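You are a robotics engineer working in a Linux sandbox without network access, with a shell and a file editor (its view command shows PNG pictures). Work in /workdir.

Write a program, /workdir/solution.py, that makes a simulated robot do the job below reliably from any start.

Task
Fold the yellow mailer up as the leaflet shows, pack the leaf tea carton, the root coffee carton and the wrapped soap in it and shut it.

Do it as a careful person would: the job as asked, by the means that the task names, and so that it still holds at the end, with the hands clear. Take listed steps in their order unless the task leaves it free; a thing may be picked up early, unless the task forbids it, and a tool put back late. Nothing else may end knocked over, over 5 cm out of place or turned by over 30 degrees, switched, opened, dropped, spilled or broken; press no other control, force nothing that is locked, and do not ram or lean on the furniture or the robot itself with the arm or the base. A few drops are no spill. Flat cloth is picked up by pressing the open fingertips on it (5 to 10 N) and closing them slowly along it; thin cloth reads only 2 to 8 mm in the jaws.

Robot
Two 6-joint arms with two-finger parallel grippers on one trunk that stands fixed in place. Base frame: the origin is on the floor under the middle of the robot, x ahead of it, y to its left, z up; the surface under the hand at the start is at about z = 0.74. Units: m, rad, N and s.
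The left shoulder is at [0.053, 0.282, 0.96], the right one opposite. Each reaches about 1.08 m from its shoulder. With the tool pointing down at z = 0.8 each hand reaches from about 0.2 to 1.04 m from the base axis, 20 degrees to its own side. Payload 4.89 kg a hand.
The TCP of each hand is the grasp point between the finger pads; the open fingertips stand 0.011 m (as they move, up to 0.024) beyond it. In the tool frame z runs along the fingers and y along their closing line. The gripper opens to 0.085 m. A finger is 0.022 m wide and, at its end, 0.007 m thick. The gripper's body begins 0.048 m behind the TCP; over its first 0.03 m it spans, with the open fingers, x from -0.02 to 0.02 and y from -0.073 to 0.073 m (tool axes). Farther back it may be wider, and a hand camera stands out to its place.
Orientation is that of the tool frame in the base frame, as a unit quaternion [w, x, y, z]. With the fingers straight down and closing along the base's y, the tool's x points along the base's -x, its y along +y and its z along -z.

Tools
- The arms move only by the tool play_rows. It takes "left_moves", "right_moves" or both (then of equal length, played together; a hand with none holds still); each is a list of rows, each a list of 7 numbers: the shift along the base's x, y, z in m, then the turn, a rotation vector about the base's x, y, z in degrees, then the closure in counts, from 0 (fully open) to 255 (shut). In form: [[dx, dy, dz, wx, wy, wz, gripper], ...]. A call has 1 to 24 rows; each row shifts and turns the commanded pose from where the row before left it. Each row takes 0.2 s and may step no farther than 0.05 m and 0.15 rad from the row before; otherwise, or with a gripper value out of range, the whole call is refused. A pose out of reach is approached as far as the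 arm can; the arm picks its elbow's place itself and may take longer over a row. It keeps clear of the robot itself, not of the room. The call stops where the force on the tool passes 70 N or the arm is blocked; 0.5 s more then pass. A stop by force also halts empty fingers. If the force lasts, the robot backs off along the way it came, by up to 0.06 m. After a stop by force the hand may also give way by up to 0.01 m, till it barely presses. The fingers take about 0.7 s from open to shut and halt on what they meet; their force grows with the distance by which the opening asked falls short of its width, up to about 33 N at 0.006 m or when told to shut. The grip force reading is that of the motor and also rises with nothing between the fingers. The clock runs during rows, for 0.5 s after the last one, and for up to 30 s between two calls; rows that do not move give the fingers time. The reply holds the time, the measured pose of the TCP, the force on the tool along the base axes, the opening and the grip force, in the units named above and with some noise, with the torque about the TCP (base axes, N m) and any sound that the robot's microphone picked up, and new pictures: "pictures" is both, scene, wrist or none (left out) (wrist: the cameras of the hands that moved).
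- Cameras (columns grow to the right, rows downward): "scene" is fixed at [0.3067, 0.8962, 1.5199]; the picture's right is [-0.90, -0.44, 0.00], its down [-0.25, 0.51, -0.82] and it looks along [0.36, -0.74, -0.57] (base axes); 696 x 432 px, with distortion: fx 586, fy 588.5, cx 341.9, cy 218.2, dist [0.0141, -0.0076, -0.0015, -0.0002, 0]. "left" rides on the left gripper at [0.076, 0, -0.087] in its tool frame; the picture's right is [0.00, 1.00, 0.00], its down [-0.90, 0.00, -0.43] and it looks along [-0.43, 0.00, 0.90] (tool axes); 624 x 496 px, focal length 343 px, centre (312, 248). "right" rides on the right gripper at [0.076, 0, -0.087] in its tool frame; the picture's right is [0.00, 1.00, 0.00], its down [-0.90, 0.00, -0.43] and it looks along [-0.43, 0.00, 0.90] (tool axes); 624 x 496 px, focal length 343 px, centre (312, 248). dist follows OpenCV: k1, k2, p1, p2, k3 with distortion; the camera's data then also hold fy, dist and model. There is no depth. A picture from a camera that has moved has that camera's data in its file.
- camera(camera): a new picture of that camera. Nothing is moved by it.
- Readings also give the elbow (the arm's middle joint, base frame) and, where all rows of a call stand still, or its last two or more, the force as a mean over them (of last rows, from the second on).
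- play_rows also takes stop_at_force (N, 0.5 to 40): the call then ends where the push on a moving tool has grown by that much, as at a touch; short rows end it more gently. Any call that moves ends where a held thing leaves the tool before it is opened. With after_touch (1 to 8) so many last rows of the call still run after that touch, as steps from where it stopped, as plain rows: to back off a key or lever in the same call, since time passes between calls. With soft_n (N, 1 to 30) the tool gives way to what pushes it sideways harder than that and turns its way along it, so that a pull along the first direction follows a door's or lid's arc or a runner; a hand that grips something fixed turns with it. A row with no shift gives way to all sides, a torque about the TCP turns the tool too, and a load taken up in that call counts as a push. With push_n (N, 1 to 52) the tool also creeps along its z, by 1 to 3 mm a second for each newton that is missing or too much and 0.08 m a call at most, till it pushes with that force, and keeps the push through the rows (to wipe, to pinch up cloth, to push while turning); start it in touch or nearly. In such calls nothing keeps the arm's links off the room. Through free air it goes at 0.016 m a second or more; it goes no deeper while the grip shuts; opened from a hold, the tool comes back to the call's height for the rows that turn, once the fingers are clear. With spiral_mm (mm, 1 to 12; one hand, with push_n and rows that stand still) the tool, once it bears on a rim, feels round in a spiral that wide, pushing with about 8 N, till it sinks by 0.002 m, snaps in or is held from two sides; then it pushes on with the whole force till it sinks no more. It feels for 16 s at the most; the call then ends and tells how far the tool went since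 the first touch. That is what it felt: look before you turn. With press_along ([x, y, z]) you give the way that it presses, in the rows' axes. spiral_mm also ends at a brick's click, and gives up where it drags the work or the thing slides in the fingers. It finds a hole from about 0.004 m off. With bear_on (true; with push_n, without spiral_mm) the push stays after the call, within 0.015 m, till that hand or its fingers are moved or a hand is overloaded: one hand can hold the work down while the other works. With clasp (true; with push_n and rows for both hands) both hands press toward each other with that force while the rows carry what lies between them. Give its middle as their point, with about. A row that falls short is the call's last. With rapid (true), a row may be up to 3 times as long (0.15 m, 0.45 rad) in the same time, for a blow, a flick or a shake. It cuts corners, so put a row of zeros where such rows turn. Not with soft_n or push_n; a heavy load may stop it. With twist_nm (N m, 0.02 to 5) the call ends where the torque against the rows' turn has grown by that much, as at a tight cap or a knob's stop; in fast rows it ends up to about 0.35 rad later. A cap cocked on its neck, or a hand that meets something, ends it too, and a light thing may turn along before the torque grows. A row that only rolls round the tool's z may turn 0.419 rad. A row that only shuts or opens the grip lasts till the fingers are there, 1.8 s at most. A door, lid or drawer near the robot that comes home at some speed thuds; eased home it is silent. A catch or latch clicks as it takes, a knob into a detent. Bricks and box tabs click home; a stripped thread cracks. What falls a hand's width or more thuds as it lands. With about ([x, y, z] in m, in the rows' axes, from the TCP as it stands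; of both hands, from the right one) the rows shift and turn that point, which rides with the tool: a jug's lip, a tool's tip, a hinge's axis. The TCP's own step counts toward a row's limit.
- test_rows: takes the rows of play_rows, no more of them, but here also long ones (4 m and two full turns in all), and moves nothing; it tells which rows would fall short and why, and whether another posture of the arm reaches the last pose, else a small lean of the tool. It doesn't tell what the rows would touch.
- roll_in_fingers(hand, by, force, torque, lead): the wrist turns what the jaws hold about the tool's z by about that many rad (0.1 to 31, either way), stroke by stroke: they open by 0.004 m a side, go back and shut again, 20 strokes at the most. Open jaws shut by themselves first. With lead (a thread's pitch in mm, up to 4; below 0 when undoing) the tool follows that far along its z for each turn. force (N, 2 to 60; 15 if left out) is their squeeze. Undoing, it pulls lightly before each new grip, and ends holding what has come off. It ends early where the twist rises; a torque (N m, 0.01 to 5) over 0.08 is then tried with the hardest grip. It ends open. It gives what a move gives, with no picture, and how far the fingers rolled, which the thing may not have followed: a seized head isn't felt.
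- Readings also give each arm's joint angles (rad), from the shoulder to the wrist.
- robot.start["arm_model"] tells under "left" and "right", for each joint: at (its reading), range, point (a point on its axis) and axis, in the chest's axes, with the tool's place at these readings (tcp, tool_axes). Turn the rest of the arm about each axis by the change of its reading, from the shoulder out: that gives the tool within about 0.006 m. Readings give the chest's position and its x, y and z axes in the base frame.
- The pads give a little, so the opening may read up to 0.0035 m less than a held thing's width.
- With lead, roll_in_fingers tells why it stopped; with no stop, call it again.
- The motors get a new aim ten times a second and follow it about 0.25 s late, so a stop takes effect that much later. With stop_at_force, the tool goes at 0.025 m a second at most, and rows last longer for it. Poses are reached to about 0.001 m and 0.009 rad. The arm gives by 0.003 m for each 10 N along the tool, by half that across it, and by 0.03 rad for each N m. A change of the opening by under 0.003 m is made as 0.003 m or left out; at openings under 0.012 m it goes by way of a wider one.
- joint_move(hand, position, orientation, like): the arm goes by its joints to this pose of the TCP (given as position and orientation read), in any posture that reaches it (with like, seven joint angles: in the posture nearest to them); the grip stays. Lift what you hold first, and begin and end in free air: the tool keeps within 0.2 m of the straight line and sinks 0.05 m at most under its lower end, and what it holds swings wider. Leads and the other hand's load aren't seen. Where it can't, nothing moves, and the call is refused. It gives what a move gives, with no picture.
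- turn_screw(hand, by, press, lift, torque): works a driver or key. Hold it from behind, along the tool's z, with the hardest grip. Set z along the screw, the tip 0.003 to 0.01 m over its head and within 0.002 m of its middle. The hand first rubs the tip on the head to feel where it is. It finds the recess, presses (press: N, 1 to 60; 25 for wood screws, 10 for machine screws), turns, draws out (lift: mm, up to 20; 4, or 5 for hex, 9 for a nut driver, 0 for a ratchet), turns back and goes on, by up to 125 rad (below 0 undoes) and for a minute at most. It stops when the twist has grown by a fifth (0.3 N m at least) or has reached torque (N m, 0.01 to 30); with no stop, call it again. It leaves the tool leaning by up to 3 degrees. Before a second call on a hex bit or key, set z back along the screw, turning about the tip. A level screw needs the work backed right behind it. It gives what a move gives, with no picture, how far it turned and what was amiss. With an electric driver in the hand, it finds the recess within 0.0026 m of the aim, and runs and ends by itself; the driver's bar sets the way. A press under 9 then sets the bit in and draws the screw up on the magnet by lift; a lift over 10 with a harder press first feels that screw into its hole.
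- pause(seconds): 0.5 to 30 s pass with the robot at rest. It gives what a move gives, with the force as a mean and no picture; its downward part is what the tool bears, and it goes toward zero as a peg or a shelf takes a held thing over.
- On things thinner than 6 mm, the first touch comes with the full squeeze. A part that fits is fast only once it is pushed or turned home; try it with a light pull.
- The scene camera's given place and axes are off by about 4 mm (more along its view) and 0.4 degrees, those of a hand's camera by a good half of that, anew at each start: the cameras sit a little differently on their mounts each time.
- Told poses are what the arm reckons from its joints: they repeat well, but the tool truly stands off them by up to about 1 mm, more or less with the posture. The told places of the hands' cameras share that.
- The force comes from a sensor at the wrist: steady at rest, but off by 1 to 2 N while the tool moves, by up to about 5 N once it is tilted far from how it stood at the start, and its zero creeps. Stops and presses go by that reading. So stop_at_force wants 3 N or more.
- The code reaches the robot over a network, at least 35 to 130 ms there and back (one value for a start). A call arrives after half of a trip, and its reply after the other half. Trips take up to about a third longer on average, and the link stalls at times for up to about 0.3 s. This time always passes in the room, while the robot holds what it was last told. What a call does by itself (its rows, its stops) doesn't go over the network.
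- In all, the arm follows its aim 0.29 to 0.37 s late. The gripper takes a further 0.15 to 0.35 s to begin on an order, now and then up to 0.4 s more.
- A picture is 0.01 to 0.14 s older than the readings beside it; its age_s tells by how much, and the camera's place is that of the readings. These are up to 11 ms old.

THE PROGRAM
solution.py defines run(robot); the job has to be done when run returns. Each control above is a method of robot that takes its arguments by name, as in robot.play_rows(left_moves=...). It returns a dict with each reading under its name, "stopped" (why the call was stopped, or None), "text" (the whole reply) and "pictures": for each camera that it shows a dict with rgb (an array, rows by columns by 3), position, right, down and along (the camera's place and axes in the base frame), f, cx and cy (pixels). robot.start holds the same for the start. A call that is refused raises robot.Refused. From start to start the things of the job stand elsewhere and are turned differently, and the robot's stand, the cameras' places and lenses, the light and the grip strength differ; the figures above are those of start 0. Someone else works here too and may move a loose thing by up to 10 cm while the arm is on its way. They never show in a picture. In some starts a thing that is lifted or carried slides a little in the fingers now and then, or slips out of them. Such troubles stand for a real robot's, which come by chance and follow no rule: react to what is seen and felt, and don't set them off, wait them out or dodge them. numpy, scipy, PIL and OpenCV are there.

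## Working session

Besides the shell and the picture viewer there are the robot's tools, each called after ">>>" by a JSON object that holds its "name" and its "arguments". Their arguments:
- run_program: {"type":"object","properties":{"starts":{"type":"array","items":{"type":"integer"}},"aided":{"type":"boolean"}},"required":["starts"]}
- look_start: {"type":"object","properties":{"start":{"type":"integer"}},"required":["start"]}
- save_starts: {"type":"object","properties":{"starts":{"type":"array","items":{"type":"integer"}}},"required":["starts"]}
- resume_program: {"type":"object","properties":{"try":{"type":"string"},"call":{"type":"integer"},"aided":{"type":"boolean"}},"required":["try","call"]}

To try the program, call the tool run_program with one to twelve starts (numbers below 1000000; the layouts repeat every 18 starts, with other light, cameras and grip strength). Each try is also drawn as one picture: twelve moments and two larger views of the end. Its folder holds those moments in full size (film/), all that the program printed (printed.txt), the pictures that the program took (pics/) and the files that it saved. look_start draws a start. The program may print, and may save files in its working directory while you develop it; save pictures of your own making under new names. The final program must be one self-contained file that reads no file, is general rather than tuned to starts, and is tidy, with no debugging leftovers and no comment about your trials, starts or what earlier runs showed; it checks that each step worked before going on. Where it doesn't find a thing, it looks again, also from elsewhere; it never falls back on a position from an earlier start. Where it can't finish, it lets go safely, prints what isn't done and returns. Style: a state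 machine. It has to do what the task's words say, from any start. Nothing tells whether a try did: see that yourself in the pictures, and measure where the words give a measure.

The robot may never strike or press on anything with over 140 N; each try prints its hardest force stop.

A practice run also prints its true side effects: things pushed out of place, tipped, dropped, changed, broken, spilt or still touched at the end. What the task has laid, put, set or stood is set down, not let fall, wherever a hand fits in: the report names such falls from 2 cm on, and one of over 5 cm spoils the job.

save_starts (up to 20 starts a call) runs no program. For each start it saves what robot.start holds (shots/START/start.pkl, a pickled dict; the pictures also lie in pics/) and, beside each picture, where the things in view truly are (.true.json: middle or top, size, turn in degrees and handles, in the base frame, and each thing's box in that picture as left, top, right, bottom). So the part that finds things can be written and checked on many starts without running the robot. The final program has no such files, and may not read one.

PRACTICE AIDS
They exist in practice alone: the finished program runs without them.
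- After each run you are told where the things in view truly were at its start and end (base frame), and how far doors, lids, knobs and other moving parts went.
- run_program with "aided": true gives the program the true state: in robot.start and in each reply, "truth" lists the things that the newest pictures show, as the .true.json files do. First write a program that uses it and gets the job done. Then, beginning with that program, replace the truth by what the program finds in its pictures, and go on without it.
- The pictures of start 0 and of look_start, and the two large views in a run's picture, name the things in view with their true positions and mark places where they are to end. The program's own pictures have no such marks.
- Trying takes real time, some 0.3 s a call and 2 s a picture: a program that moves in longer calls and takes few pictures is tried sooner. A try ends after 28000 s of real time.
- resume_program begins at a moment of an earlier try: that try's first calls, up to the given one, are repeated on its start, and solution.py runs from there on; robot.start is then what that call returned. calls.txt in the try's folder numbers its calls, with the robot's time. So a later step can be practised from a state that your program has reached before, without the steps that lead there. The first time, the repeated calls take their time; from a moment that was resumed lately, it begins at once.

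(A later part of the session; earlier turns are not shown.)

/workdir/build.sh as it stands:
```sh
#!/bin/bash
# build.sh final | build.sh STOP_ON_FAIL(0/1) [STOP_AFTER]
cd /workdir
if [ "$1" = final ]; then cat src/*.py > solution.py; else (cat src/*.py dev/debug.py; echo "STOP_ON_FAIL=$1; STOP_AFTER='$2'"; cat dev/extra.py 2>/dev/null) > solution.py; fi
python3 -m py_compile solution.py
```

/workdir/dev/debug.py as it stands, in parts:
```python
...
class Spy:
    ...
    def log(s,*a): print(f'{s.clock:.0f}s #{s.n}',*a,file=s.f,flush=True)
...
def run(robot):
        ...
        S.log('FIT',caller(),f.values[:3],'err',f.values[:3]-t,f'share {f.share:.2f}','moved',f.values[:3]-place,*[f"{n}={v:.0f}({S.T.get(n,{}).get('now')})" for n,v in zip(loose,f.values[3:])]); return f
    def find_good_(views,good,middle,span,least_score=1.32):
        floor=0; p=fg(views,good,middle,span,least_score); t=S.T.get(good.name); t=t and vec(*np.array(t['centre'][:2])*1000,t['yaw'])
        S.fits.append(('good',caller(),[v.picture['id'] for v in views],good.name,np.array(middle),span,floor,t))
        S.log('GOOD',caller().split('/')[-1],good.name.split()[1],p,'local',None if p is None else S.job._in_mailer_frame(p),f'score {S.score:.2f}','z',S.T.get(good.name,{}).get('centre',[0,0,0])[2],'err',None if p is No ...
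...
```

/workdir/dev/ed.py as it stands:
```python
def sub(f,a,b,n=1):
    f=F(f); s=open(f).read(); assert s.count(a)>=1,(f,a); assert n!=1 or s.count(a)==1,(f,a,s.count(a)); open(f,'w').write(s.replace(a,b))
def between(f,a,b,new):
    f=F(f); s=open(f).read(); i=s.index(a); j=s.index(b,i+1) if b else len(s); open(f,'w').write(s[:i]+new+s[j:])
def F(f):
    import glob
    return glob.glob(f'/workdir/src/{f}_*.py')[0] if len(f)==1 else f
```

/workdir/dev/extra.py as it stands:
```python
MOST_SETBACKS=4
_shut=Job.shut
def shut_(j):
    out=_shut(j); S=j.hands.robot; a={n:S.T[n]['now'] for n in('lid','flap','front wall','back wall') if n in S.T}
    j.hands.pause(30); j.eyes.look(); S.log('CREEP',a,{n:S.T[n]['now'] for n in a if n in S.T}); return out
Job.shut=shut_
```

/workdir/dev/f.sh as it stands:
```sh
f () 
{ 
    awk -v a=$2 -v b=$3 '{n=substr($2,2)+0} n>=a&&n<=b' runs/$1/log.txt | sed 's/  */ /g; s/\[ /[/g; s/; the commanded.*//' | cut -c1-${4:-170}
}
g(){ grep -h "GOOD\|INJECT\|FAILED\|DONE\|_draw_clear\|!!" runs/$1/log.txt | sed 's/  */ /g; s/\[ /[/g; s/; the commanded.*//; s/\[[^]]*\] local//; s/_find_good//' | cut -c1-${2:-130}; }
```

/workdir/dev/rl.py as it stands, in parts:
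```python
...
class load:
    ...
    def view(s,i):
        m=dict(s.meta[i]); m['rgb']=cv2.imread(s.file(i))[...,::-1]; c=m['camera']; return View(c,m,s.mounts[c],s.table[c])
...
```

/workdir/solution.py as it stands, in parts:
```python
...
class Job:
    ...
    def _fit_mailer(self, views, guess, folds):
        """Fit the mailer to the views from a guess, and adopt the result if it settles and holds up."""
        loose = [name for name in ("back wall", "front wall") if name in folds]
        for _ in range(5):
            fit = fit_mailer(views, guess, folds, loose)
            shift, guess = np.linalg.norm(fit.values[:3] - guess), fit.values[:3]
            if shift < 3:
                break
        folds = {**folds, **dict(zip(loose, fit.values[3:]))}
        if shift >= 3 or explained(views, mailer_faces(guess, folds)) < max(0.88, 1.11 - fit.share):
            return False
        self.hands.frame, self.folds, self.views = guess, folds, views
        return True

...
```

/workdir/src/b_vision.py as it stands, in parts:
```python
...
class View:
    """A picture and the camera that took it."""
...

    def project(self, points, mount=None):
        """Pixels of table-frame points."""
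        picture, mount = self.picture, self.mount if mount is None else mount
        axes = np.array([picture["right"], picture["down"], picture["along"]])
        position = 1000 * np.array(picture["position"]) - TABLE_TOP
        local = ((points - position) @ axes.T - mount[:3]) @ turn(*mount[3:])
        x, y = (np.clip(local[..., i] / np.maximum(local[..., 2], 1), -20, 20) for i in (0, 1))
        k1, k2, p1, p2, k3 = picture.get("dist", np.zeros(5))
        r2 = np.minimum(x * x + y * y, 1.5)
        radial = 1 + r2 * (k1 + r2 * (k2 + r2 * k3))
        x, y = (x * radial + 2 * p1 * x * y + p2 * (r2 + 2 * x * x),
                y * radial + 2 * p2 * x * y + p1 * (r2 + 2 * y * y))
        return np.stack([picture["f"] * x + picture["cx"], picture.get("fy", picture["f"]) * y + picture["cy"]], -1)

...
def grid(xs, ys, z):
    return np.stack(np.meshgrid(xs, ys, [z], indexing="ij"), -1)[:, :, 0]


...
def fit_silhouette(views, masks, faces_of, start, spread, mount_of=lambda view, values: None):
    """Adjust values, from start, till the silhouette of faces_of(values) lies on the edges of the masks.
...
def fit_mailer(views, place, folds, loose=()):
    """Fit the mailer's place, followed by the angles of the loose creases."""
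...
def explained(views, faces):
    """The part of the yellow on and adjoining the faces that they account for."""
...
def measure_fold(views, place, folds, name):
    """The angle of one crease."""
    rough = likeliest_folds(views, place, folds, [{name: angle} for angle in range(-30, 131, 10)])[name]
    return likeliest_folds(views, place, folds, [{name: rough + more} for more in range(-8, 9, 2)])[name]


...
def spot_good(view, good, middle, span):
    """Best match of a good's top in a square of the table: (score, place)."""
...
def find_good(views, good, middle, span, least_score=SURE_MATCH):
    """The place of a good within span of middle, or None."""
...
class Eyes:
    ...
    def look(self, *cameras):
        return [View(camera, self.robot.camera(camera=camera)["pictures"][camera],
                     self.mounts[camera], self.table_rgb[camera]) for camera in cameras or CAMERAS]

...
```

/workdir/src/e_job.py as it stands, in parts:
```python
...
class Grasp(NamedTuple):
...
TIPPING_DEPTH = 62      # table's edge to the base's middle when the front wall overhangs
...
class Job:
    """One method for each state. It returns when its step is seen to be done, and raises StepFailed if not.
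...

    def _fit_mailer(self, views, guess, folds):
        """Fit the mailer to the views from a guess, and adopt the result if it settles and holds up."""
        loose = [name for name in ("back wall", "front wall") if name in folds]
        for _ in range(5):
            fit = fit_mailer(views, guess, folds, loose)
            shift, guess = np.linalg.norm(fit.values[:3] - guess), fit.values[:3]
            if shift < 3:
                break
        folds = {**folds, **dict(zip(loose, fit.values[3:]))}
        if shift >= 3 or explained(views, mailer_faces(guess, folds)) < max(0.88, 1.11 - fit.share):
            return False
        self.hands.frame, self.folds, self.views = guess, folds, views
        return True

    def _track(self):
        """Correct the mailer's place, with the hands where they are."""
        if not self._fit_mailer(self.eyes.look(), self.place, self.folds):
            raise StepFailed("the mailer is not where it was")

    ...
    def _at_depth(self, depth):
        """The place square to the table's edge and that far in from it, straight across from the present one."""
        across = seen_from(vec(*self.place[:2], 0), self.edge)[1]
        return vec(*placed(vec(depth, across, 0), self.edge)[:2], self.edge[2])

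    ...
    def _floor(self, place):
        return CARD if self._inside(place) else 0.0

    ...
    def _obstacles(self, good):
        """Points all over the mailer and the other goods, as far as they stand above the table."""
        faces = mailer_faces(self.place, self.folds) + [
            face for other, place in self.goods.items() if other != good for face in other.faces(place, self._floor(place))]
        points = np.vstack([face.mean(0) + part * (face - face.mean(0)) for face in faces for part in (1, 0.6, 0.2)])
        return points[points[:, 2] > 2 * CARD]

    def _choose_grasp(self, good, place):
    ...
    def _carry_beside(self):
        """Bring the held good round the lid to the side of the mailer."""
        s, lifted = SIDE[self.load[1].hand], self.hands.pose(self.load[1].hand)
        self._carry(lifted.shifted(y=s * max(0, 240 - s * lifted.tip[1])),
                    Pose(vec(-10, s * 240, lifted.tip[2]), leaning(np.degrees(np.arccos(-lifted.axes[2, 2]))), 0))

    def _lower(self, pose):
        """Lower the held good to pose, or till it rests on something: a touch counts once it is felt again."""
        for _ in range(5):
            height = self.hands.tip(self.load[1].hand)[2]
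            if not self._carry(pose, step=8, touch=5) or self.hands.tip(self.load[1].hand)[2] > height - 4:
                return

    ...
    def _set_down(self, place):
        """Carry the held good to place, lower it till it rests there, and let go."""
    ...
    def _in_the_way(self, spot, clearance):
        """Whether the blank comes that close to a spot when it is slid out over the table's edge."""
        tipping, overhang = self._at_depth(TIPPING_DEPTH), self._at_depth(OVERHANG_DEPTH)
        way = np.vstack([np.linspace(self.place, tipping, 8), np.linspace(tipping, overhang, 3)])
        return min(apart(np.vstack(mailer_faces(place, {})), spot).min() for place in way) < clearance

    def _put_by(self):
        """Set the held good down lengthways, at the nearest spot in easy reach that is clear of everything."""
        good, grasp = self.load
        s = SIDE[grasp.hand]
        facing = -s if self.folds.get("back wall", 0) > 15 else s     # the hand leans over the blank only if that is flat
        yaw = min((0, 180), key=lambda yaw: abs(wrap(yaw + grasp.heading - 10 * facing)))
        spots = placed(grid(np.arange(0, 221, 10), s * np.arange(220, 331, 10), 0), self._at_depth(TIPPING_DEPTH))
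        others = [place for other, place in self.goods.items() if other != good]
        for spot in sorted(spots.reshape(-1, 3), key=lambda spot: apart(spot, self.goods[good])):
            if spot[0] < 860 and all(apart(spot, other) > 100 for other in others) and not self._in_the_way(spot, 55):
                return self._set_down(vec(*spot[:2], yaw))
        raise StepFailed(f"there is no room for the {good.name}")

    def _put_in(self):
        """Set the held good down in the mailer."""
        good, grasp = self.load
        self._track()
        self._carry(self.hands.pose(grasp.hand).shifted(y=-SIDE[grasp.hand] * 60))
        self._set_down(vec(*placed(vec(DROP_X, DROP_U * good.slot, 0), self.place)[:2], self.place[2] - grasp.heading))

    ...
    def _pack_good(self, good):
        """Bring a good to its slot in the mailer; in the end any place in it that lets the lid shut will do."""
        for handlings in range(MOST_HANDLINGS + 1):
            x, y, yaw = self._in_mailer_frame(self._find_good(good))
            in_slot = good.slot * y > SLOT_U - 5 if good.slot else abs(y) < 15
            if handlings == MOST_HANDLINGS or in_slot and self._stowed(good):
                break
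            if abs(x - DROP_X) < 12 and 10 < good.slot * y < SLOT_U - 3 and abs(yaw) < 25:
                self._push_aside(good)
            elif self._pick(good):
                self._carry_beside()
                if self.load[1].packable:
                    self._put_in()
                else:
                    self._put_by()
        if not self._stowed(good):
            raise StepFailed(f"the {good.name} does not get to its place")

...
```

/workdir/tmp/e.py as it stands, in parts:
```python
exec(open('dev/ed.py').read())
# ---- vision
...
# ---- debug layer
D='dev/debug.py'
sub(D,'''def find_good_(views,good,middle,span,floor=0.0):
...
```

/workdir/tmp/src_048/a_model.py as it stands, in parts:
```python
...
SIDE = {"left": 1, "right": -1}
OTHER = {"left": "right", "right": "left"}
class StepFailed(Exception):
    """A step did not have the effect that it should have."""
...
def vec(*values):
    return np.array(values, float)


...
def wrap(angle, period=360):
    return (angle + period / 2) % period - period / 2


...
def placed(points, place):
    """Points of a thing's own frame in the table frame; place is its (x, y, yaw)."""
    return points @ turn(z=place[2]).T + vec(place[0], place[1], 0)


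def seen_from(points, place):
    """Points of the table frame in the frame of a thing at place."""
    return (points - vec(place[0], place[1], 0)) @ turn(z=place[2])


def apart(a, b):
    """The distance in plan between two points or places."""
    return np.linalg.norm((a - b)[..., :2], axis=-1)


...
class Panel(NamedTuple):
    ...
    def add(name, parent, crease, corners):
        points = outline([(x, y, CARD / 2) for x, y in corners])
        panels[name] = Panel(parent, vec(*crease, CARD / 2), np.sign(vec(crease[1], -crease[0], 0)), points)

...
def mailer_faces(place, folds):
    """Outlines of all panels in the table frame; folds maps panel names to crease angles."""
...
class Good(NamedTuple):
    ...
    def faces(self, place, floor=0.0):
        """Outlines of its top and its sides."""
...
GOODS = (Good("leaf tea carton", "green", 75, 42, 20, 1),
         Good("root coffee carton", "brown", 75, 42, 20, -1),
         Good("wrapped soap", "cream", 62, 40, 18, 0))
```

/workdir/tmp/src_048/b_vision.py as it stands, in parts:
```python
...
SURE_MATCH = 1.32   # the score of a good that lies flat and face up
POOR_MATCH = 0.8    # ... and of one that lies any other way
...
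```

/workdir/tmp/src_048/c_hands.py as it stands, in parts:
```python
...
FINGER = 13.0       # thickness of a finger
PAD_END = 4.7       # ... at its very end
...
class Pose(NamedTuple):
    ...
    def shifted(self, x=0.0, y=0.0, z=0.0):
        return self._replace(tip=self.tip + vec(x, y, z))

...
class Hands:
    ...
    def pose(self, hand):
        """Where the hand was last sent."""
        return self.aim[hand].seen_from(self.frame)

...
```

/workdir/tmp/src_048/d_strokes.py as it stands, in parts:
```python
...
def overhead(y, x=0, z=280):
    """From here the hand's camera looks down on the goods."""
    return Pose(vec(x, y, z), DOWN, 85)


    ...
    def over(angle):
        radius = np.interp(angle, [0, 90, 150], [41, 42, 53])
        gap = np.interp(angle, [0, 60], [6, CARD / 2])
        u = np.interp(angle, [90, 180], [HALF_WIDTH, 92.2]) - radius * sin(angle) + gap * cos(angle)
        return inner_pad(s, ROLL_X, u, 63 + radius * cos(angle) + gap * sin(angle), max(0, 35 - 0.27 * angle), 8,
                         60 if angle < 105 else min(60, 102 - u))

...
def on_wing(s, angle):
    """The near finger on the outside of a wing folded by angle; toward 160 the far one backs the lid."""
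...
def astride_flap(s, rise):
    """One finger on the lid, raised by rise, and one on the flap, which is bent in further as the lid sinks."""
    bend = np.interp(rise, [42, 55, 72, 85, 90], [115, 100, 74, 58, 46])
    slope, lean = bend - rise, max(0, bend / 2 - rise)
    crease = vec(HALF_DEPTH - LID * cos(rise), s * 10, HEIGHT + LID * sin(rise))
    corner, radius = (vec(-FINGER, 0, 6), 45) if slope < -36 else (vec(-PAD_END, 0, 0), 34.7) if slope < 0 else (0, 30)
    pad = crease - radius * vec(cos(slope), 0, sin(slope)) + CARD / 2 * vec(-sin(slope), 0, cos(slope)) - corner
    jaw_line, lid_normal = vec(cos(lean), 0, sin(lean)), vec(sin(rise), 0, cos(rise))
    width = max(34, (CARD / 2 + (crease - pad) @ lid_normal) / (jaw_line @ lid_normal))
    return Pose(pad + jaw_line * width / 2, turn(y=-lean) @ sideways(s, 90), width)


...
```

View /workdir/tmp/a.png

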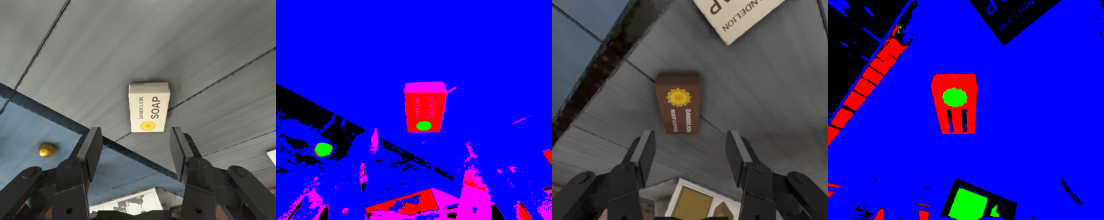

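```bash
cd /workdir
cat > dev/t_hand.py <<'EOF'
exec(open('/workdir/dev/rl.py').read())
from multiprocessing import Pool
def one(name):
    cv2.setNumThreads(1); R=load(name); out=[]; seen=set()
    for f in R.fits:
        if f[0]!='fit' or '_put_in' not in f[1] or f[2][0] in seen: continue
        seen.add(f[2][0])
        T={t['name']:t for i in f[2] for t in R.meta[i]['truth'] or []}
        for good in GOODS:
            t=T.get(good.name)
            if not t or t['centre'][2]<0.765: continue
            z=t['centre'][2]*1000-740-good.height/2; t=vec(*np.array(t['centre'][:2])*1000,t['yaw'])
            v=min([R.view(i) for i in f[2][1:]],key=lambda v:apart(1000*np.array(v.picture['position']),t))
            v.picture['position']=np.array(v.picture['position'])-vec(0,0,32)/1000
            s,p=spot_good(v,good,t,20); q=find_good([v],good,t,20,0)
            out.append((name,good.name.split()[1],v.picture['id'],float(z),float(s),*map(float,(q-t)[:2]),float(wrap(q[2]-t[2],180)),*map(float,seen_from(vec(*t[:2],0),f[6])[:2])))
    return out
with Pool(2) as p: D=sum(p.map(one,[d[6:8]+'_'+d.split('start')[1] for d in sorted(glob.glob('runs/04[78]_*'))]),[])
A=np.array([d[3:] for d in D]); A[:,-1]=abs(A[:,-1]); print(len(A)); print('z score ex ey eyaw x u'); print(np.percentile(A,[0,5,50,95,100],axis=0))
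for d in D:
    if abs(d[5])>4 or abs(d[7])>3 or abs(d[8]+12)>4 or d[4]<1.2: print(d[:3],np.array(d[3:]))
EOF
time python3 dev/t_hand.py
```

```text
73
z score ex ey eyaw x u
[[ 28.     1.32  -3.81  -3.86 -10.9  -23.14 237.38]
 [ 30.2    1.33  -2.78  -2.15  -0.64 -18.2  238.08]
 [ 32.     1.38   0.32   0.32  -0.07 -13.   239.79]
 [ 33.     1.45   3.22   1.91   1.76  -9.69 241.82]
 [ 34.     1.48   4.     5.73  10.77  -8.59 243.28]]
('47_36', 'soap', 120) [  32.      1.45   -1.75    5.73    9.84  -12.65 -239.83]
('47_39', 'coffee', 122) [  32.      1.38   -0.24   -0.62   -0.61  -19.04 -238.18]
('47_43', 'soap', 140) [  32.      1.43   -1.23   -3.86  -10.9    -9.23 -238.97]
('47_44', 'soap', 138) [  32.      1.45    0.35    3.86    8.33  -13.11 -239.38]
('48_48', 'coffee', 110) [  32.      1.4     1.12   -0.15   -0.35  -22.4  -238.9 ]
('48_52', 'coffee', 125) [  32.      1.33    1.29    0.27   -0.37  -23.14 -241.64]
('48_54', 'coffee', 125) [  33.      1.38    1.32    0.53   -0.26  -20.34 -238.14]
('48_56', 'tea', 111) [ 32.     1.38  -0.96   1.1    0.09 -17.35 240.98]
('48_56', 'soap', 165) [  28.      1.44   -2.93    1.16    3.59  -10.35 -239.67]
('48_59', 'soap', 138) [  33.      1.4     1.06   -3.13   -7.02  -11.86 -240.94]
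('48_60', 'soap', 144) [  33.      1.44   -0.73    5.44   10.77  -12.   -238.2 ]
('48_61', 'coffee', 130) [  33.      1.44    0.13    0.72   -0.22  -17.63 -239.55]
real	0m37.281s
user	1m5.497s
sys	0m2.784s
```

```bash
cd /workdir && sed -i "s/v.picture\['position'\]=np.array(v.picture\['position'\])-vec(0,0,32)\/1000/good=good._replace(height=good.height+32)/; s/q=find_good(\[v\],good,t,20,0)/q=p/; s/s,p=spot_good(v,good,t,20)/s,p=spot_good(v,good,t+np.random.uniform(-25,25)*vec(1,0,0),30)/; s/ or abs(d\[7\])>3 or abs(d\[8\]+12)>4//" dev/t_hand.py && python3 dev/t_hand.py; cat dev/fake.py
```

```text
73
z score ex ey eyaw x u
[[ 28.     1.31  -7.8   -2.   -11.   -23.14 237.38]
 [ 30.2    1.33  -6.29  -2.    -1.   -18.2  238.08]
 [ 32.     1.38  -1.54   0.     0.   -13.   239.79]
 [ 33.     1.45   2.6    2.     2.2   -9.69 241.82]
 [ 34.     1.47   4.8    4.    10.    -8.59 243.28]]
('47_36', 'coffee', 113) [  32.      1.35   -5.2     2.     -1.    -15.12 -239.41]
('47_37', 'tea', 117) [ 29.     1.34  -7.78   2.     0.   -13.99 238.25]
('47_41', 'coffee', 146) [  33.      1.36    4.8     0.      0.    -13.   -240.07]
('47_42', 'coffee', 157) [  32.      1.37   -4.07    0.      4.    -14.91 -239.17]
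('47_46', 'tea', 114) [ 29.     1.38  -5.74  -2.     1.   -13.75 239.22]
('47_46', 'coffee', 122) [  33.      1.38   -5.31    2.      0.    -10.61 -240.72]
('47_46', 'soap', 129) [  32.      1.4    -6.65    0.      0.     -8.59 -241.3 ]
('48_53', 'coffee', 121) [  32.      1.37   -4.2     0.      0.    -13.42 -242.08]
('48_56', 'soap', 165) [  28.      1.45   -7.8     2.      0.    -10.35 -239.67]
('48_58', 'soap', 129) [  29.      1.45   -6.78    0.      0.    -12.   -240.07]
('48_59', 'tea', 123) [ 32.     1.4   -6.05   0.     0.   -14.08 238.22]
('48_61', 'tea', 122) [ 32.     1.41  -4.88  -2.     0.   -12.1  241.06]
# offline reach / clearance check with a kinematic stand-in for the robot
import sys,glob,traceback; sys.path.insert(0,'dev')
from kin import Kin,pickle
exec(''.join(open(f).read() for f in sorted(glob.glob('src/*.py'))))
def seg(a,b,c,d):
    t=np.linspace(0,1,12)[:,None]; return np.linalg.norm((a+t*(b-a))[:,None]-(c+t*(d-c))[None],axis=2).min()
class Fake:
    Refused=KeyError
    def __init__(s,st,edge):
        s.K={h:Kin(st,h) for h in HANDS}; s.start=dict(st); s.edge=edge/1000; s.q={h:s.K[h].at.copy() for h in HANDS}; s.t=0
        s.p={h:np.array(st[h+'_position']) for h in HANDS}; s.R={h:DOWN.copy() for h in HANDS}; s.w={h:85 for h in HANDS}; s.worst={}; s.L={}
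    def where(s):
        return '/'.join(f'{f.name}:{f.lineno}' for f in traceback.extract_stack() if f.filename=='<string>' and not f.name.startswith('move'))
    def rec(s,k,v,lim):
        if v<lim:
            key=(k,s.where()); s.worst[key]=min(s.worst.get(key,9e9),round(float(v),3))
    def reply(s):
        r={'stopped':None,'text':''}
        for h in HANDS:
            r[h+'_position']=s.p[h]; r[h+'_orientation']=np.roll(Rotation.from_matrix(s.R[h]).as_quat(),1); r[h+'_width']=max(s.w[h],3)/1000; r[h+'_gripper_force']=5; r[h+'_force']=[0,0,-s.p[h][2]*1300]
        return r
    def pause(s,seconds): s.t+=seconds; return s.reply()
    def test_rows(s,**k):
        (n,rows),=k.items(); h=n[:-6]; p,R,q=s.p[h],s.R[h],s.q[h]
        for r in rows:
            for i in range(8):
                p=p+np.array(r[:3])/8; R=turn(*np.array(r[3:6])/8)@R; q,e=s.K[h].ik(p,R,q)
            if e>1e-3: return {'text':'fall short'}
        return {'text':''}
    def play_rows(s,stop_at_force=None,**k):
        n=len(next(iter(k.values()))); s.t+=0.2*n+0.7
        for i in range(n):
            for m,rows in k.items():
                h=m[:-6]; r=rows[i]; assert np.linalg.norm(r[:3])<0.05 and np.linalg.norm(r[3:6])<8.5,r
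                s.p[h]=s.p[h]+r[:3]; s.R[h]=turn(*r[3:6])@s.R[h]; s.w[h]=85.3*(1-r[6]/255)
                q,e=s.K[h].ik(s.p[h],s.R[h],s.q[h],30); s.rec(h+' ik',-e,-1e-3); s.rec(h+' jump',-abs(q-s.q[h]).max(),-0.5); s.q[h]=q
                K=s.K[h]; lim=np.minimum(q-K.rng[:,0],K.rng[:,1]-q); s.rec(h+f' limit{lim.argmin()}',lim.min(),0.2 if lim.argmin()==2 else 0.08); (lim[2]<0.3 and '-v' in sys.argv and print(h,(s.p[h]*1000).round(),s.R[h][:,2].round(2),lim[2].round(2))); s.rec(h+' sing',abs(np.sin(q[4])),0.2)
                p,R,P,A=K.fk(q); w2=p-0.242*R[:,2]
                s.L[h]=[(P[2],P[3],.06),(P[3],P[4],.06),(P[4],w2,.055),(w2,p-0.1*R[:,2],.045),(p+R@[0.08,0,-.1],p+R@[0.08,0,-.1],.03)]
                for nm,c in (('fore',P[3]),('w1',P[4]),('w2',w2)):
                    s.rec(h+' table '+nm,np.hypot(max(0,s.edge-c[0]),max(0,c[2]-0.74))-0.064,0.015)
            if len(s.L)==2 and i%2==0: s.rec('arms',min(seg(a,b,c,d)-r1-r2 for a,b,r1 in s.L['left'] for c,d,r2 in s.L['right']),0.015)
        return s.reply()
def track(self): pass
def observe(self): self.hands.move_both({hand: [self._unturned(lookout(s))] for hand, s in SIDE.items()})
def confirm(self,e,t): self.folds.update(e); self.hands.clicks+=1; observe(self)
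Job._track=track; Job._check_hold=lambda *a:None; Job._observe=observe; Job._confirm=confirm; Job._holds=lambda *a:True; Eyes.look=lambda *a:[]
_pa=Job._push_aside
def pa(j,g): _pa(j,g); j.goods[g]=vec(*placed(vec(5,57*g.slot,0),j.place)[:2],j.place[2])
Job._push_aside=pa
import json
def survey(j):
    pl=j.place; H=j.hands; H.frame=vec(*pl[:2],0)
    for x,u,z,spin in SURVEY_POSES: H.move_both({hand: [Pose(vec(x, s * u, z), turn(z=s * spin) @ DOWN, 85)] for hand, s in SIDE.items()})
    for h,s in SIDE.items():
        st=Pose(vec(-215,s*265,-8),DOWN,0); H.move(h,st.shifted(z=120),st,st.shifted(z=150))
    H.frame=pl
for n in [int(a) for a in sys.argv[1:] if a!='-v']:
    st=pickle.load(open(f'shots/{n}/start.pkl','rb')); T={t['name']:t for f in glob.glob(f'shots/{n}/pics/*.true.json') for t in json.load(open(f))['things']}
    pl=lambda n,o=0:vec(*np.array(T[n]['centre'][:2])*1000,T[n]['yaw']+o)
    edge=648 if n%18 in(1,2,6,8,10,11,14,17) else 598
    r=Fake(st,edge); j=Job(r); j.hands.frame=pl('yellow mailer',90); j.edge=vec(edge,0,0); j.goods={g:pl(g.name) for g in GOODS}
    j.near='left' if j.place[1]>0 else 'right'; j.far=OTHER[j.near]; survey(j); observe(j); g0=dict(j.goods)
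    find_good=lambda v,g,*a,**k:j.goods[g]
    try:
        for state in list(State)[1:-1]: getattr(j,state.name.lower())()
    except StepFailed as e: print('FAIL',e)
    print(n,round(r.t),end='; ')
    for k,v in r.worst.items(): print('    ',k,v)
```

```bash
cd /workdir && python3 - <<'EOF'
exec(open('dev/ed.py').read())
sub('b','''    def project(self, points, mount=None):''','''    def over(self, floor):
        """The same view, with heights counted from that floor."""
        position = np.array(self.picture["position"]) - vec(0, 0, floor) / 1000
        return View(self.camera, {**self.picture, "position": position}, self.mount, self.table_rgb)

    def project(self, points, mount=None):''')
sub('e','''    def _lower(self, pose):''','''    def _check_seat(self):
        """Look whether the held good has slid along in the fingers, and correct the grasp."""
        good, grasp = self.load
        tip = placed(self.hands.tip(grasp.hand), self.place)
        views = [view.over(tip[2] - grasp.pose.tip[2]) for view in self.eyes.look(grasp.hand)]
        place = find_good(views, good, tip, 30, POOR_MATCH)
        if place is not None and grasp.packable:
            slid = seen_from(tip, (*place[:2], self.place[2] - grasp.heading))[0] - grasp.pose.tip[0]
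            if abs(slid) > 5:
                self.load = good, Grasp(grasp.hand, grasp.pose.shifted(x=slid), abs(slid) < 18)

    def _lower(self, pose):''')
sub('e','''                self._carry_beside()
                if self.load[1].packable:''','''                self._carry_beside()
                self._check_seat()
                if self.load[1].packable:''')
between('e','    def _put_by(self):','    def _put_in(self):','''    def _put_by(self):
        """Set the held good down lengthways at a clear spot nearby, in easy reach and close to the mailer."""
        good, grasp = self.load
        s = SIDE[grasp.hand]
        facing = -s if self.folds.get("back wall", 0) > 15 else s   # the hand may lean over a flat blank only
        yaw = min((0, 180), key=lambda yaw: abs(wrap(yaw + grasp.heading - 10 * facing)))
        spots = placed(grid(np.arange(0, 221, 10), s * np.arange(220, 331, 10), 0), self._at_depth(TIPPING_DEPTH))
        others = [place for other, place in self.goods.items() if other != good]
        for spot in sorted(spots.reshape(-1, 3), key=lambda spot: apart(spot, self.goods[good]) + 2 * s * spot[1]):
            if spot[0] < 860 and all(apart(spot, other) > 100 for other in others) and not self._in_the_way(spot, 55):
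                self._set_down(vec(*spot[:2], yaw))
                return
        raise StepFailed(f"there is no room for the {good.name}")

''')
sub('dev/fake.py',"Job._push_aside=pa\n","""Job._push_aside=pa; Job._check_seat=lambda j:None
_pb=Job._put_by
def pb(j): g=j.load[0]; _pb(j); print(f'[{g.name.split()[1]} u={abs(j.goods[g][1]-j.place[1]):.0f} x={j.goods[g][0]:.0f} m={j.goods[g][1]-1000*T["crank knob"]["centre"][1]-80:.0f}]',end='')
Job._put_by=pb
""")
sub('dev/debug.py',"def find_good_(views,good,middle,span,least_score=1.32):","def find_good_(views,good,middle,span,least_score=SURE_MATCH):")
EOF
time python3 dev/fake.py {0..17}
```

```text
0 560; 1 561; Traceback (most recent call last):
  File "/workdir/dev/fake.py", line 69, in <module>
    for state in list(State)[1:-1]: getattr(j,state.name.lower())()
                                    ~~~~~~~~~~~~~~~~~~~~~~~~~~~~~^^
  File "<string>", line 1323, in make_room
  File "<string>", line 1292, in _clear_good
  File "/workdir/dev/fake.py", line 52, in pb
    def pb(j): g=j.load[0]; _pb(j); print(f'[{g.name.split()[1]} u={abs(j.goods[g][1]-j.place[1]):.0f} x={j.goods[g][0]:.0f} m={j.goods[g][1]-1000*T["crank knob"]["centre"][1]-80:.0f}]',end='')
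                                                                                                                                                   ~^^^^^^^^^^^^^^
KeyError: 'crank knob'

real	0m6.718s
user	0m6.774s
sys	0m0.065s
```

```bash
cd /workdir && . dev/f.sh && f runs/048_start59 150 173 170; f runs/048_start49 33 58 170 | grep -v FOLD
```

```text
awk: fatal: cannot open file `runs/runs/048_start59/log.txt' for reading: No such file or directory
awk: fatal: cannot open file `runs/runs/048_start49/log.txt' for reading: No such file or directory
```

```bash
cd /workdir && sed -i 's/T\["crank knob"\]\["centre"\]/T.get("crank knob",dict(centre=[9,9]))["centre"]/' dev/fake.py && python3 dev/fake.py {0..17}; echo;  . dev/f.sh && f 048_start59 150 173 170; f 048_start49 33 58 170 | grep -v FOLD
```

```text
0 560; 1 561; [soap u=250 x=810 m=-9218]2 584; 3 556; 4 561; 5 569; 6 565; [tea u=290 x=660 m=704]7 572; 8 561; 9 564; 10 563; [tea u=290 x=730 m=-8683][soap u=250 x=810 m=-9223]11 596; 12 557; [tea u=290 x=670 m=666]13 578; 14 568; 15 565; 16 559; [coffee u=290 x=730 m=102]17 575; 
206s #150 mv _press:868 L[5.3 35.1 30. ] F[-0.6 -0.6 1.1] w0.0 g22.8
207s #151 mv _press:869 L[4.9 35.5 16.5] F[0.1 -0.7 0.9] w0.0 g22.7
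208s #152 mv _press:871 L[5. 35.3 4.4] F[-2.2 1.1 13.8] w0.0 g21.1
209s #153 mv _press:876 L[5. 35.3 4.2] F[-4.1 2.3 22.8] w0.0 g21.3
209s #156 FIT ears/_once/_fold_ears/_pin_base/_hold_down/_check_hold/_track [621.5 -6.1 -0.2] err [-0.5 0.7 0.3] share 0.50 moved [0.6 -0.3 -0.1] back wall=88(87.5) front
214s #157 mv _fold_ears:1350 R[-110.2 -189.7 70.5] F[0.1 1.4 3.7] w0.0 g25.0
216s #158 mv _fold_ears:1353 R[-108.2 -115.1 22.7] F[0.6 1.4 3.7] w0.0 g24.4
220s #159 mv _fold_ears:1354 R[-35.5 -65.4 33.2] F[1.1 1.3 3.8] w0.0 g24.8
224s #160 mv _fold_ears:1355 L[5. 35.9 4.3] F[-2.1 2.5 22.2] w0.0 g21.3 R[-35.5 -65.5 32.9] F[0.9 1.3 3.6] w0.0 g24.8
230s #161 mv _fold_ears:1356 R[-90.6 -154.1 51.2] F[0.1 2. 3.6] w0.0 g25.2
231s #162 mv _fold_ears:1356 R[-89.9 -174. 50.7] F[0.4 2. 3.3] w0.0 g25.2
233s #163 mv _fold_ears:1353 R[108.1 -115.1 22.9] F[0.1 1.1 3.9] w0.0 g25.0
237s #164 mv _fold_ears:1354 R[35.5 -65.7 32.6] F[-0.7 0.2 3.1] w0.0 g25.0
241s #165 mv _fold_ears:1355 L[5.1 35.8 4.3] F[-2.2 1.9 22.2] w0.0 g20.7 R[35.7 -65.8 32.7] F[-0.9 0.8 3.2] w0.0 g22.7
246s #166 mv _fold_ears:1356 R[68.7 -135.6 120.9] F[0.1 2.5 3.9] w85.0
252s #167 mv _fold_ears:1356 R[66.5 -175.4 140.9] F[0.3 3.3 3.2] w60.1
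254s #168 mv _fold_ears:1357 R[-0.1 -230.2 161.2] F[0.4 2.8 4.4] w85.0
256s #169 mv _lift_off:897 L[-40.1 219.4 150. ] F[0.2 -0.9 0.1] w0.0 g23.1
261s #170 mv _observe:843 L[-0.7 229.8 159.6] F[-1.2 -0.6 -0.8] w85.0 R[1.6 -230. 161. ] F[0.3 2.3 4.3] w85.0
261s #173 FIT ears/_once/_fold_ears/_confirm/_observe [622.6 -7.3 0.5] err [-0.4 -0.6 0.5] share 0.49 moved [1.1 -1.2 0.8] back wall=89(None) front wall=-6(None)
261s #173 FOLD right front ear 54 true 90.4
261s #173 FOLD right back ear 88 true None
261s #173 FAILED EARS the right front ear stands at 54 degrees
50s #34 mv _grip:1079 L[-127.3 207.4 230.6] F[0. -0.6 0.4] w60.0
52s #35 mv _grip:1080 L[-128.2 207.8 55.9] F[-0.3 -1. 1. ] w60.0
52s #36 GOOD _still_there tea [668.3 311.1 71.4] local [-128.9 206.3 84.9] score 1.49 z 0.75 err [-0.7 2.1 0.4]
55s #37 mv _grip:1081 L[-128.3 208.5 10.6] F[-0.2 -0.7 0.9] w60.0
56s #38 mv _grip:1083 L[-127.9 208. 10.6] F[-0.4 -0.7 1.2] w41.6 g6.0
58s #39 mv _carry:1138 L[-128.3 208. 42.8] F[-0.5 -0.5 0.5] w38.9 !!stopped in row 2 (left hand): the held thing left the tool
58s #39 FAILED MAKE_ROOM the leaf tea carton slipped out of the fingers
59s #40 mv let_go:1493 R[60.8 -253.4 279.6] F[0.1 0.2 0. ] w85.1
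62s #41 mv let_go:1490 L[-130.7 176.8 179.9] F[-0.4 -0.7 0.6] w38.9
64s #42 mv let_go:1493 L[-59.8 253. 280.1] F[-0.5 -0.4 0.9] w84.9
68s #43 mv _observe:843 L[-53.5 223.7 160.3] F[-0.4 2.5 -1.2] w84.9 R[53.3 -223.2 159.9] F[0.6 0.1 1.4] w85.1
68s #46 FIT take_stock/_observe [745.8 80.9 -13.4] err [-0.2 0.2 0.1] share 0.94 moved [0.2 0.4 0.1]
74s #47 mv _find_good:1030 L[-60.1 253.3 280.6] F[-0.3 -0.1 0.3] w84.9
74s #48 GOOD _find_good tea [669.3 310.1 68.7] local [-127.6 205.2 82.2] score 1.57 z 0.75 err [0.3 1.1 -0.3]
79s #49 mv _find_good:1030 R[60.6 -253. 279.5] F[0.4 0.8 -0.1] w85.1
79s #50 GOOD _find_good coffee [664.6 -227.9 -154.1] local [-7.4 -319.2 39.3] score 1.49 z 0.75 err [0.6 0.1 -0.1]
82s #51 mv _find_good:1030 R[60.3 -252.8 279.9] F[0.5 0.2 -0.4] w85.1
82s #52 GOOD _find_good soap [887.5 -157.1 120.4] local [193. -198.6 -46.2] score 1.54 z 0.749 err [0.5 -0.1 1.4]
87s #55 mv _grip:1079 L[-126.9 207.7 229.7] F[-0. -0.4 0.7] w59.1
89s #56 mv _grip:1080 L[-127.4 208.1 55.3] F[-0.7 -0.8 0.9] w59.1
89s #57 GOOD _still_there tea [668.6 311.2 68.7] local [-128.6 206.1 82.1] score 1.51 z 0.75 err [-0.4 2.2 -0.3]
91s #58 mv _grip:1081 L[-128.3 208.5 10.4] F[-0.2 -1.2 1.1] w59.1
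```

```bash
cd /workdir && grep "FIT" runs/048_start59/log.txt | awk '{n=substr($2,2)+0} n>120&&n<200' | sed 's/\[[^]]*\] err//; s/moved \[[^]]*\]//; s/ears\/_once\/_fold_ears\///' | cut -c1-150; python3 - <<'EOF'
import re,glob,collections
for f in sorted(glob.glob('/workdir/runs/04[78]_*/log.txt')):
    bad=[]
    for l in open(f):
        if ' FIT ' in l:
            for w,a,t in re.findall(r'(back|front) wall=(-?\d+)\((\S+)\)',l):
                if abs(int(a)-(88 if t=='None' else float(t)))>12: bad.append(f'{l.split()[1]}{w[0]}={a}({t})')
    if bad: print(f[14:25],*bad[:8])
EOF
```

```text
179s #123 FIT front_wall/_confirm/_observe  [-1.1 -0.7  0.5] share 0.55  back wall=91(None) front wall=86(None)
183s #127 FIT _slide/_track  [-2.1  0.5  0.7] share 0.60  back wall=92(None) front wall=73(None)
191s #136 FIT _slide/_track  [-4.2  0.   1.2] share 0.49  back wall=87(None) front wall=20(None)
191s #136 FIT _slide/_track  [-2.  -0.   0.6] share 0.52  back wall=88(None) front wall=33(None)
192s #140 FIT _slide/_track  [-1.9  0.3  0.6] share 0.52  back wall=88(None) front wall=15(None)
199s #145 FIT _slide/_observe  [-1.  -0.2  0.4] share 0.55  back wall=88(None) front wall=-6(None)
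204s #149 FIT _pin_base/_hold_down/_track  [-1.2  1.   0.4] share 0.50  back wall=88(87.5) front wall=-5(85.6)
209s #156 FIT _pin_base/_hold_down/_check_hold/_track  [-0.5  0.7  0.3] share 0.50  back wall=88(87.5) front wall=-4(85.6)
261s #173 FIT _confirm/_observe  [-0.4 -0.6  0.5] share 0.49  back wall=89(None) front wall=-6(None)
272s #179 FIT take_stock/_observe  [-0.7 -0.8  0.5] share 0.49  back wall=89(None) front wall=-7(None)
280s #183 FIT _pin_base/_hold_down/_track  [-2.1 -0.4  0.7] share 0.62  back wall=88(89.5) front wall=87(86.1)
288s #191 FIT _pin_base/_hold_down/_check_hold/_track  [-1.9 -0.8  0.9] share 0.52  back wall=88(89.5) front wall=87(86.1)
047_start37 #144f=74(None) #148f=74(None)
047_start38 #165f=109(None) #170f=109(None) #174f=108(84.4) #182f=114(84.4) #199f=107(None)
047_start40 #130f=72(None) #139f=72(None) #209f=72(None) #218f=72(None)
047_start41 #131f=73(None)
047_start42 #164b=69(None) #173b=70(None) #177b=70(None) #182b=71(None) #249f=104(87.9)
047_start43 #165f=58(None) #169f=55(None) #173f=58(None)
047_start44 #132f=73(None)
047_start45 #136f=72(None)
047_start46 #143f=101(None) #147f=101(None) #152f=105(None) #156f=111(84.3) #164f=105(84.3) #181f=109(None) #185f=102(84.8) #193f=101(84.8)
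047_start47 #162f=73(None)
048_start48 #108f=73(None)
048_start49 #72b=0(None) #72f=-1(None) #76b=0(None) #85b=0(None) #85b=0(None) #89b=-0(None) #89f=-1(None) #94b=0(None)
048_start50 #145f=73(None) #145f=73(None) #149f=72(None)
048_start51 #137f=72(None) #146f=62(None) #146f=72(None) #150f=60(None)
048_start52 #145f=74(None) #145f=73(None) #149f=74(None)
048_start53 #119f=75(None)
048_start54 #135f=73(None) #145f=73(None) #145f=73(None) #149f=73(None)
048_start56 #138f=73(None)
048_start58 #141f=103(None) #141f=103(None) #145f=101(None) #150f=106(None) #154f=107(84.4) #161f=108(84.4) #178f=104(None)
048_start59 #127f=73(None) #136f=20(None) #136f=33(None) #140f=15(None) #145f=-6(None) #149f=-5(85.6) #156f=-4(85.6) #173f=-6(None)
048_start60 #154f=108(None) #158f=110(85.6) #166f=113(85.6) #183f=109(None)
```

```bash
cd /workdir && cat > dev/t_loose.py <<'EOF'
exec(open('/workdir/dev/rl.py').read())
from multiprocessing import Pool
def fitm(views, place, folds, loose,sp):
    def faces_of(values): return mailer_faces(values[:3], {**folds, **dict(zip(loose, values[3:]))})
    return fit_silhouette(views, [view.yellow for view in views], faces_of,[*place, *(folds.get(name, 0) for name in loose)], [30, 30, 15] + [sp] * len(loose))
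def one(name):
    cv2.setNumThreads(1); R=load(name); out=[]; fo=[]; prior={}
    for f in R.fits:
        if f[0]=='fold' and f[5] in('back wall','front wall'):
            prior[f[5]]=a=measure_fold([R.view(i) for i in f[2]],f[3],{**f[4],**prior},f[5]); fo.append((name,f[5],f[6],a,a,f[1]))
        elif f[0]=='fold' and 'take' not in f[1]:
            V=[R.view(i) for i in f[2]]; fo.append((name,f[5],f[6],measure_fold(V,f[3],f[4],f[5]),measure_fold(V,f[3],{**f[4],**prior},f[5]),f[1]))
        if f[0]!='fit' or np.isnan(f[6][0]) or prior.get('front wall',0)<40: continue
        V=[R.view(i) for i in f[2]]; row=[]
        for folds,sp in ((f[4],15),({**f[4],**prior},15),({**f[4],**prior},4)):
            fit=fitm(V,f[3],folds,f[5],sp); row.append([apart(fit.values[:3],f[6]),abs(fit.values[2]-f[6][2]),fit.share,explained(V,mailer_faces(fit.values[:3],{**folds,**dict(zip(f[5],fit.values[3:]))})),fit.values[-1]])
        if apart(f[3],f[6])<20: out.append(row)
    return out,fo
with Pool(2) as p: D=p.map(one,sys.argv[1:])
A=np.array(sum([d[0] for d in D],[])); print(A.shape)
for k in range(3): print(np.percentile(A[:,k],[0,5,50,95,100],axis=0).T.ravel())
F=sum([d[1] for d in D],[])
for key in ('front wall','back wall','ear','outer','wing','flap','lid'):
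    G=[f for f in F if key in f[1]]; print(key,np.percentile([f[3:5] for f in G],[0,10,50,90,100],axis=0).T.ravel())
EOF
time python3 dev/t_loose.py 47_38 47_40 47_42 47_43 47_46 48_51 48_58 48_59 48_60 48_54
```

```text
(397, 3, 5)
[  0.08   0.35   1.19   2.48   4.17   0.     0.03   0.25   0.64   1.25   0.22   0.47   0.7    0.92   0.99   0.88   0.97   1.     1.     1.    -7.48  72.66  88.4  102.48 113.89]
[  0.07   0.34   1.19   2.62  10.41   0.     0.03   0.25   0.65   5.12   0.23   0.44   0.7    0.92   0.99   0.71   0.97   1.     1.     1.    58.08  80.    88.08  91.91 100.87]
[  0.06   0.33   1.19   2.63   9.85   0.     0.03   0.25   0.65   5.05   0.23   0.44   0.7    0.92   0.99   0.72   0.97   1.     1.     1.    72.38  80.    88.04  91.8  101.16]
front wall [80. 80. 84. 88. 88. 80. 80. 84. 88. 88.]
back wall [84.  86.4 90.  90.  92.  84.  86.4 90.  90.  92. ]
ear [54. 88. 88. 88. 90. 86. 88. 88. 88. 94.]
outer [86.  87.8 88.  92.  92.  84.  87.8 88.  92.  92. ]
wing [82.  87.4 92.  94.  94.  80.  85.4 92.  92.6 98. ]
flap [46.  46.  46.  46.  46.  46.  47.6 56.  59.6 66. ]
lid [84. 84. 84. 90. 90. 84. 84. 88. 90. 90.]
real	2m29.730s
user	3m55.238s
sys	0m2.581s
```

```bash
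cd /workdir && python3 - <<'EOF'
exec(open('dev/ed.py').read())
sub('e','''loose = [name for name in ("back wall", "front wall") if name in folds]''','''loose = ["back wall"] if "back wall" in folds else []      # it sways, and the tall lid with it''')
f='dev/t_loose.py'
sub(f,"f[5] in('back wall','front wall')","f[5] in('front wall',)")
sub(f,"for folds,sp in ((f[4],15),({**f[4],**prior},15),({**f[4],**prior},4)):","f=(*f[:5],['back wall'],f[6])\n        for folds,sp in (({**f[4],**prior},15),):")
sub(f,"range(3)","range(1)")
EOF
time python3 dev/t_loose.py 47_38 47_40 47_42 47_43 47_46 48_51 48_58 48_59 48_60 48_54; ./build.sh final; awk 'length>120{print FILENAME":"FNR": "$0}' src/*.py; python3 -m pyflakes solution.py 2>&1 | head; python3 -m pycodestyle --max-line-length=120 solution.py 2>&1 | head -5
```

```text
(397, 1, 5)
[ 0.13  0.4   1.5   3.83  9.04  0.    0.03  0.27  0.74  2.02  0.23  0.4   0.63  0.89  0.98  0.9   0.98  1.    1.    1.   69.3  83.45 88.34 90.88 98.62]
front wall [80. 80. 84. 88. 88. 80. 80. 84. 88. 88.]
back wall [86.  87.8 88.  90.2 92.  86.  87.8 88.  90.2 92. ]
ear [54. 88. 88. 88. 90. 86. 88. 88. 88. 88.]
outer [86.  87.8 88.  92.  92.  84.  87.8 88.  92.  92. ]
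wing [82.  87.4 92.  94.  94.  82.  87.4 92.  94.  94. ]
flap [46. 46. 46. 46. 46. 46. 46. 46. 46. 46.]
lid [84. 84. 84. 90. 90. 84. 84. 90. 90. 90.]
src/d_strokes.py:122:     corner, radius = (vec(-FINGER, 6), 47) if angle < 54 else (vec(-PAD_END, 0), 36.8) if angle < 90 else (vec(0, 0), 32.1)
src/e_job.py:301:         looks = [(hand, overhead(SIDE[hand] * u, x)) for x, u in ((0, 260), (-80, 400)) for hand in (first, OTHER[first])]
src/e_job.py:321:             face for other, place in self.goods.items() if other != good for face in other.faces(place, self._floor(place))]
src/e_job.py:711:         hands.move(hand, *[on_wing(s, angle) for angle in range(155, 79, -5)], on_wing(s, 80).shifted(y=s * 80), step=20)
src/e_job.py:737:         closing = [astride_flap(s, rise) for rise in np.linspace(np.clip(90 - self.folds.get("lid", 0), 24, 90), 24, 23)]
python3.13: No module named pyflakes
python3.13: No module named pycodestyle
real	1m9.015s
user	1m54.722s
sys	0m2.036s
```

```bash
cd /workdir && python3 - <<'EOF'
exec(open('dev/ed.py').read())
between('e','    def _fit_mailer(','    def _track(','''    def _fit_mailer(self, views, guess, folds):
        """Fit the mailer to the views from a guess, and adopt the result if it settles and holds up."""
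        loose = [name for name in ("back wall", "front wall") if name in folds]
        for _ in range(5):
            fit = fit_mailer(views, guess, folds, loose)
            shift, guess = np.linalg.norm(fit.values[:3] - guess), fit.values[:3]
            if shift < 3:
                break
        walls = dict(zip(loose, fit.values[3:]))
        if shift >= 3 or explained(views, mailer_faces(guess, {**folds, **walls})) < max(0.88, 1.11 - fit.share):
            return False
        walls.pop("front wall", None)   # too little of it is on the silhouette to keep its angle
        self.hands.frame, self.folds, self.views = guess, {**folds, **walls}, views
        return True

''')
sub('d','''    corner, radius = (vec(-FINGER, 6), 47) if angle < 54 else (vec(-PAD_END, 0), 36.8) if angle < 90 else (vec(0, 0), 32.1)
''','''    if angle < 54:      # the back of the finger touches the wing, then its end, then its pad
        corner, radius = vec(-FINGER, 6), 47
    elif angle < 90:
        corner, radius = vec(-PAD_END, 0), 36.8
    else:
        corner, radius = vec(0, 0), 32.1
''')
sub('d','''    corner, radius = (vec(-FINGER, 0, 6), 45) if slope < -36 else (vec(-PAD_END, 0, 0), 34.7) if slope < 0 else (0, 30)
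''','''    if slope < -36:     # the back of the finger touches the flap, then its end, then its pad
        corner, radius = vec(-FINGER, 0, 6), 45
    elif slope < 0:
        corner, radius = vec(-PAD_END, 0, 0), 34.7
    else:
        corner, radius = vec(0, 0, 0), 30
''')
sub('e','''        looks = [(hand, overhead(SIDE[hand] * u, x)) for x, u in ((0, 260), (-80, 400)) for hand in (first, OTHER[first])]
''','''        looks = [(hand, overhead(SIDE[hand] * u, x))
                 for x, u in ((0, 260), (-80, 400)) for hand in (first, OTHER[first])]
''')
between('e','''        faces = mailer_faces(self.place, self.folds) + [''','''        points = np.vstack([face.mean(0) + part''','''        faces = mailer_faces(self.place, self.folds)
        for other, place in self.goods.items():
            if other != good:
                faces += other.faces(place, self._floor(place))
''')
sub('e','''range(155, 79, -5)], on_wing(s, 80).shifted(y=s * 80), step=20)''','''range(155, 79, -5)], on_wing(s, 80).shifted(y=s * 80),
                   step=20)''')
sub('e','''        closing = [astride_flap(s, rise) for rise in np.linspace(np.clip(90 - self.folds.get("lid", 0), 24, 90), 24, 23)]
''','''        start = np.clip(90 - self.folds.get("lid", 0), 24, 90)
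        closing = [astride_flap(s, rise) for rise in np.linspace(start, 24, 23)]
''')
sub('dev/t_loose.py',"f=(*f[:5],['back wall'],f[6])","pass")
EOF
time python3 dev/t_loose.py 47_38 47_40 47_42 47_43 47_46 48_51 48_58 48_59 48_60 48_54; ./build.sh final; awk 'length>120{print FILENAME":"FNR": "$0}' src/*.py; python3 dev/fake.py 2 7 12
```

```text
(397, 1, 5)
[  0.07   0.35   1.19   2.61   4.41   0.     0.03   0.25   0.64   1.29   0.23   0.45   0.7    0.92   0.99   0.89   0.97   1.     1.     1.    58.08  80.    88.08  92.2  102.11]
front wall [80. 80. 84. 88. 88. 80. 80. 84. 88. 88.]
back wall [86.  87.8 88.  90.2 92.  86.  87.8 88.  90.2 92. ]
ear [54. 88. 88. 88. 90. 86. 88. 88. 88. 88.]
outer [86.  87.8 88.  92.  92.  84.  87.8 88.  92.  92. ]
wing [82.  87.4 92.  94.  94.  82.  87.4 92.  94.  94. ]
flap [46. 46. 46. 46. 46. 46. 46. 46. 46. 46.]
lid [84. 84. 84. 90. 90. 84. 84. 90. 90. 90.]
[soap u=250 x=810 m=-9218]2 584; [tea u=290 x=660 m=704]7 572; 12 557; 
real	1m8.764s
user	1m55.435s
sys	0m1.049s
```

```bash
cd /workdir && ./build.sh final && cp solution.py tmp/sol_049.py && rm -rf tmp/src_049 && cp -r src tmp/src_049 && grep -c "truth\|pickle\|open(" solution.py
```

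```text
0
```

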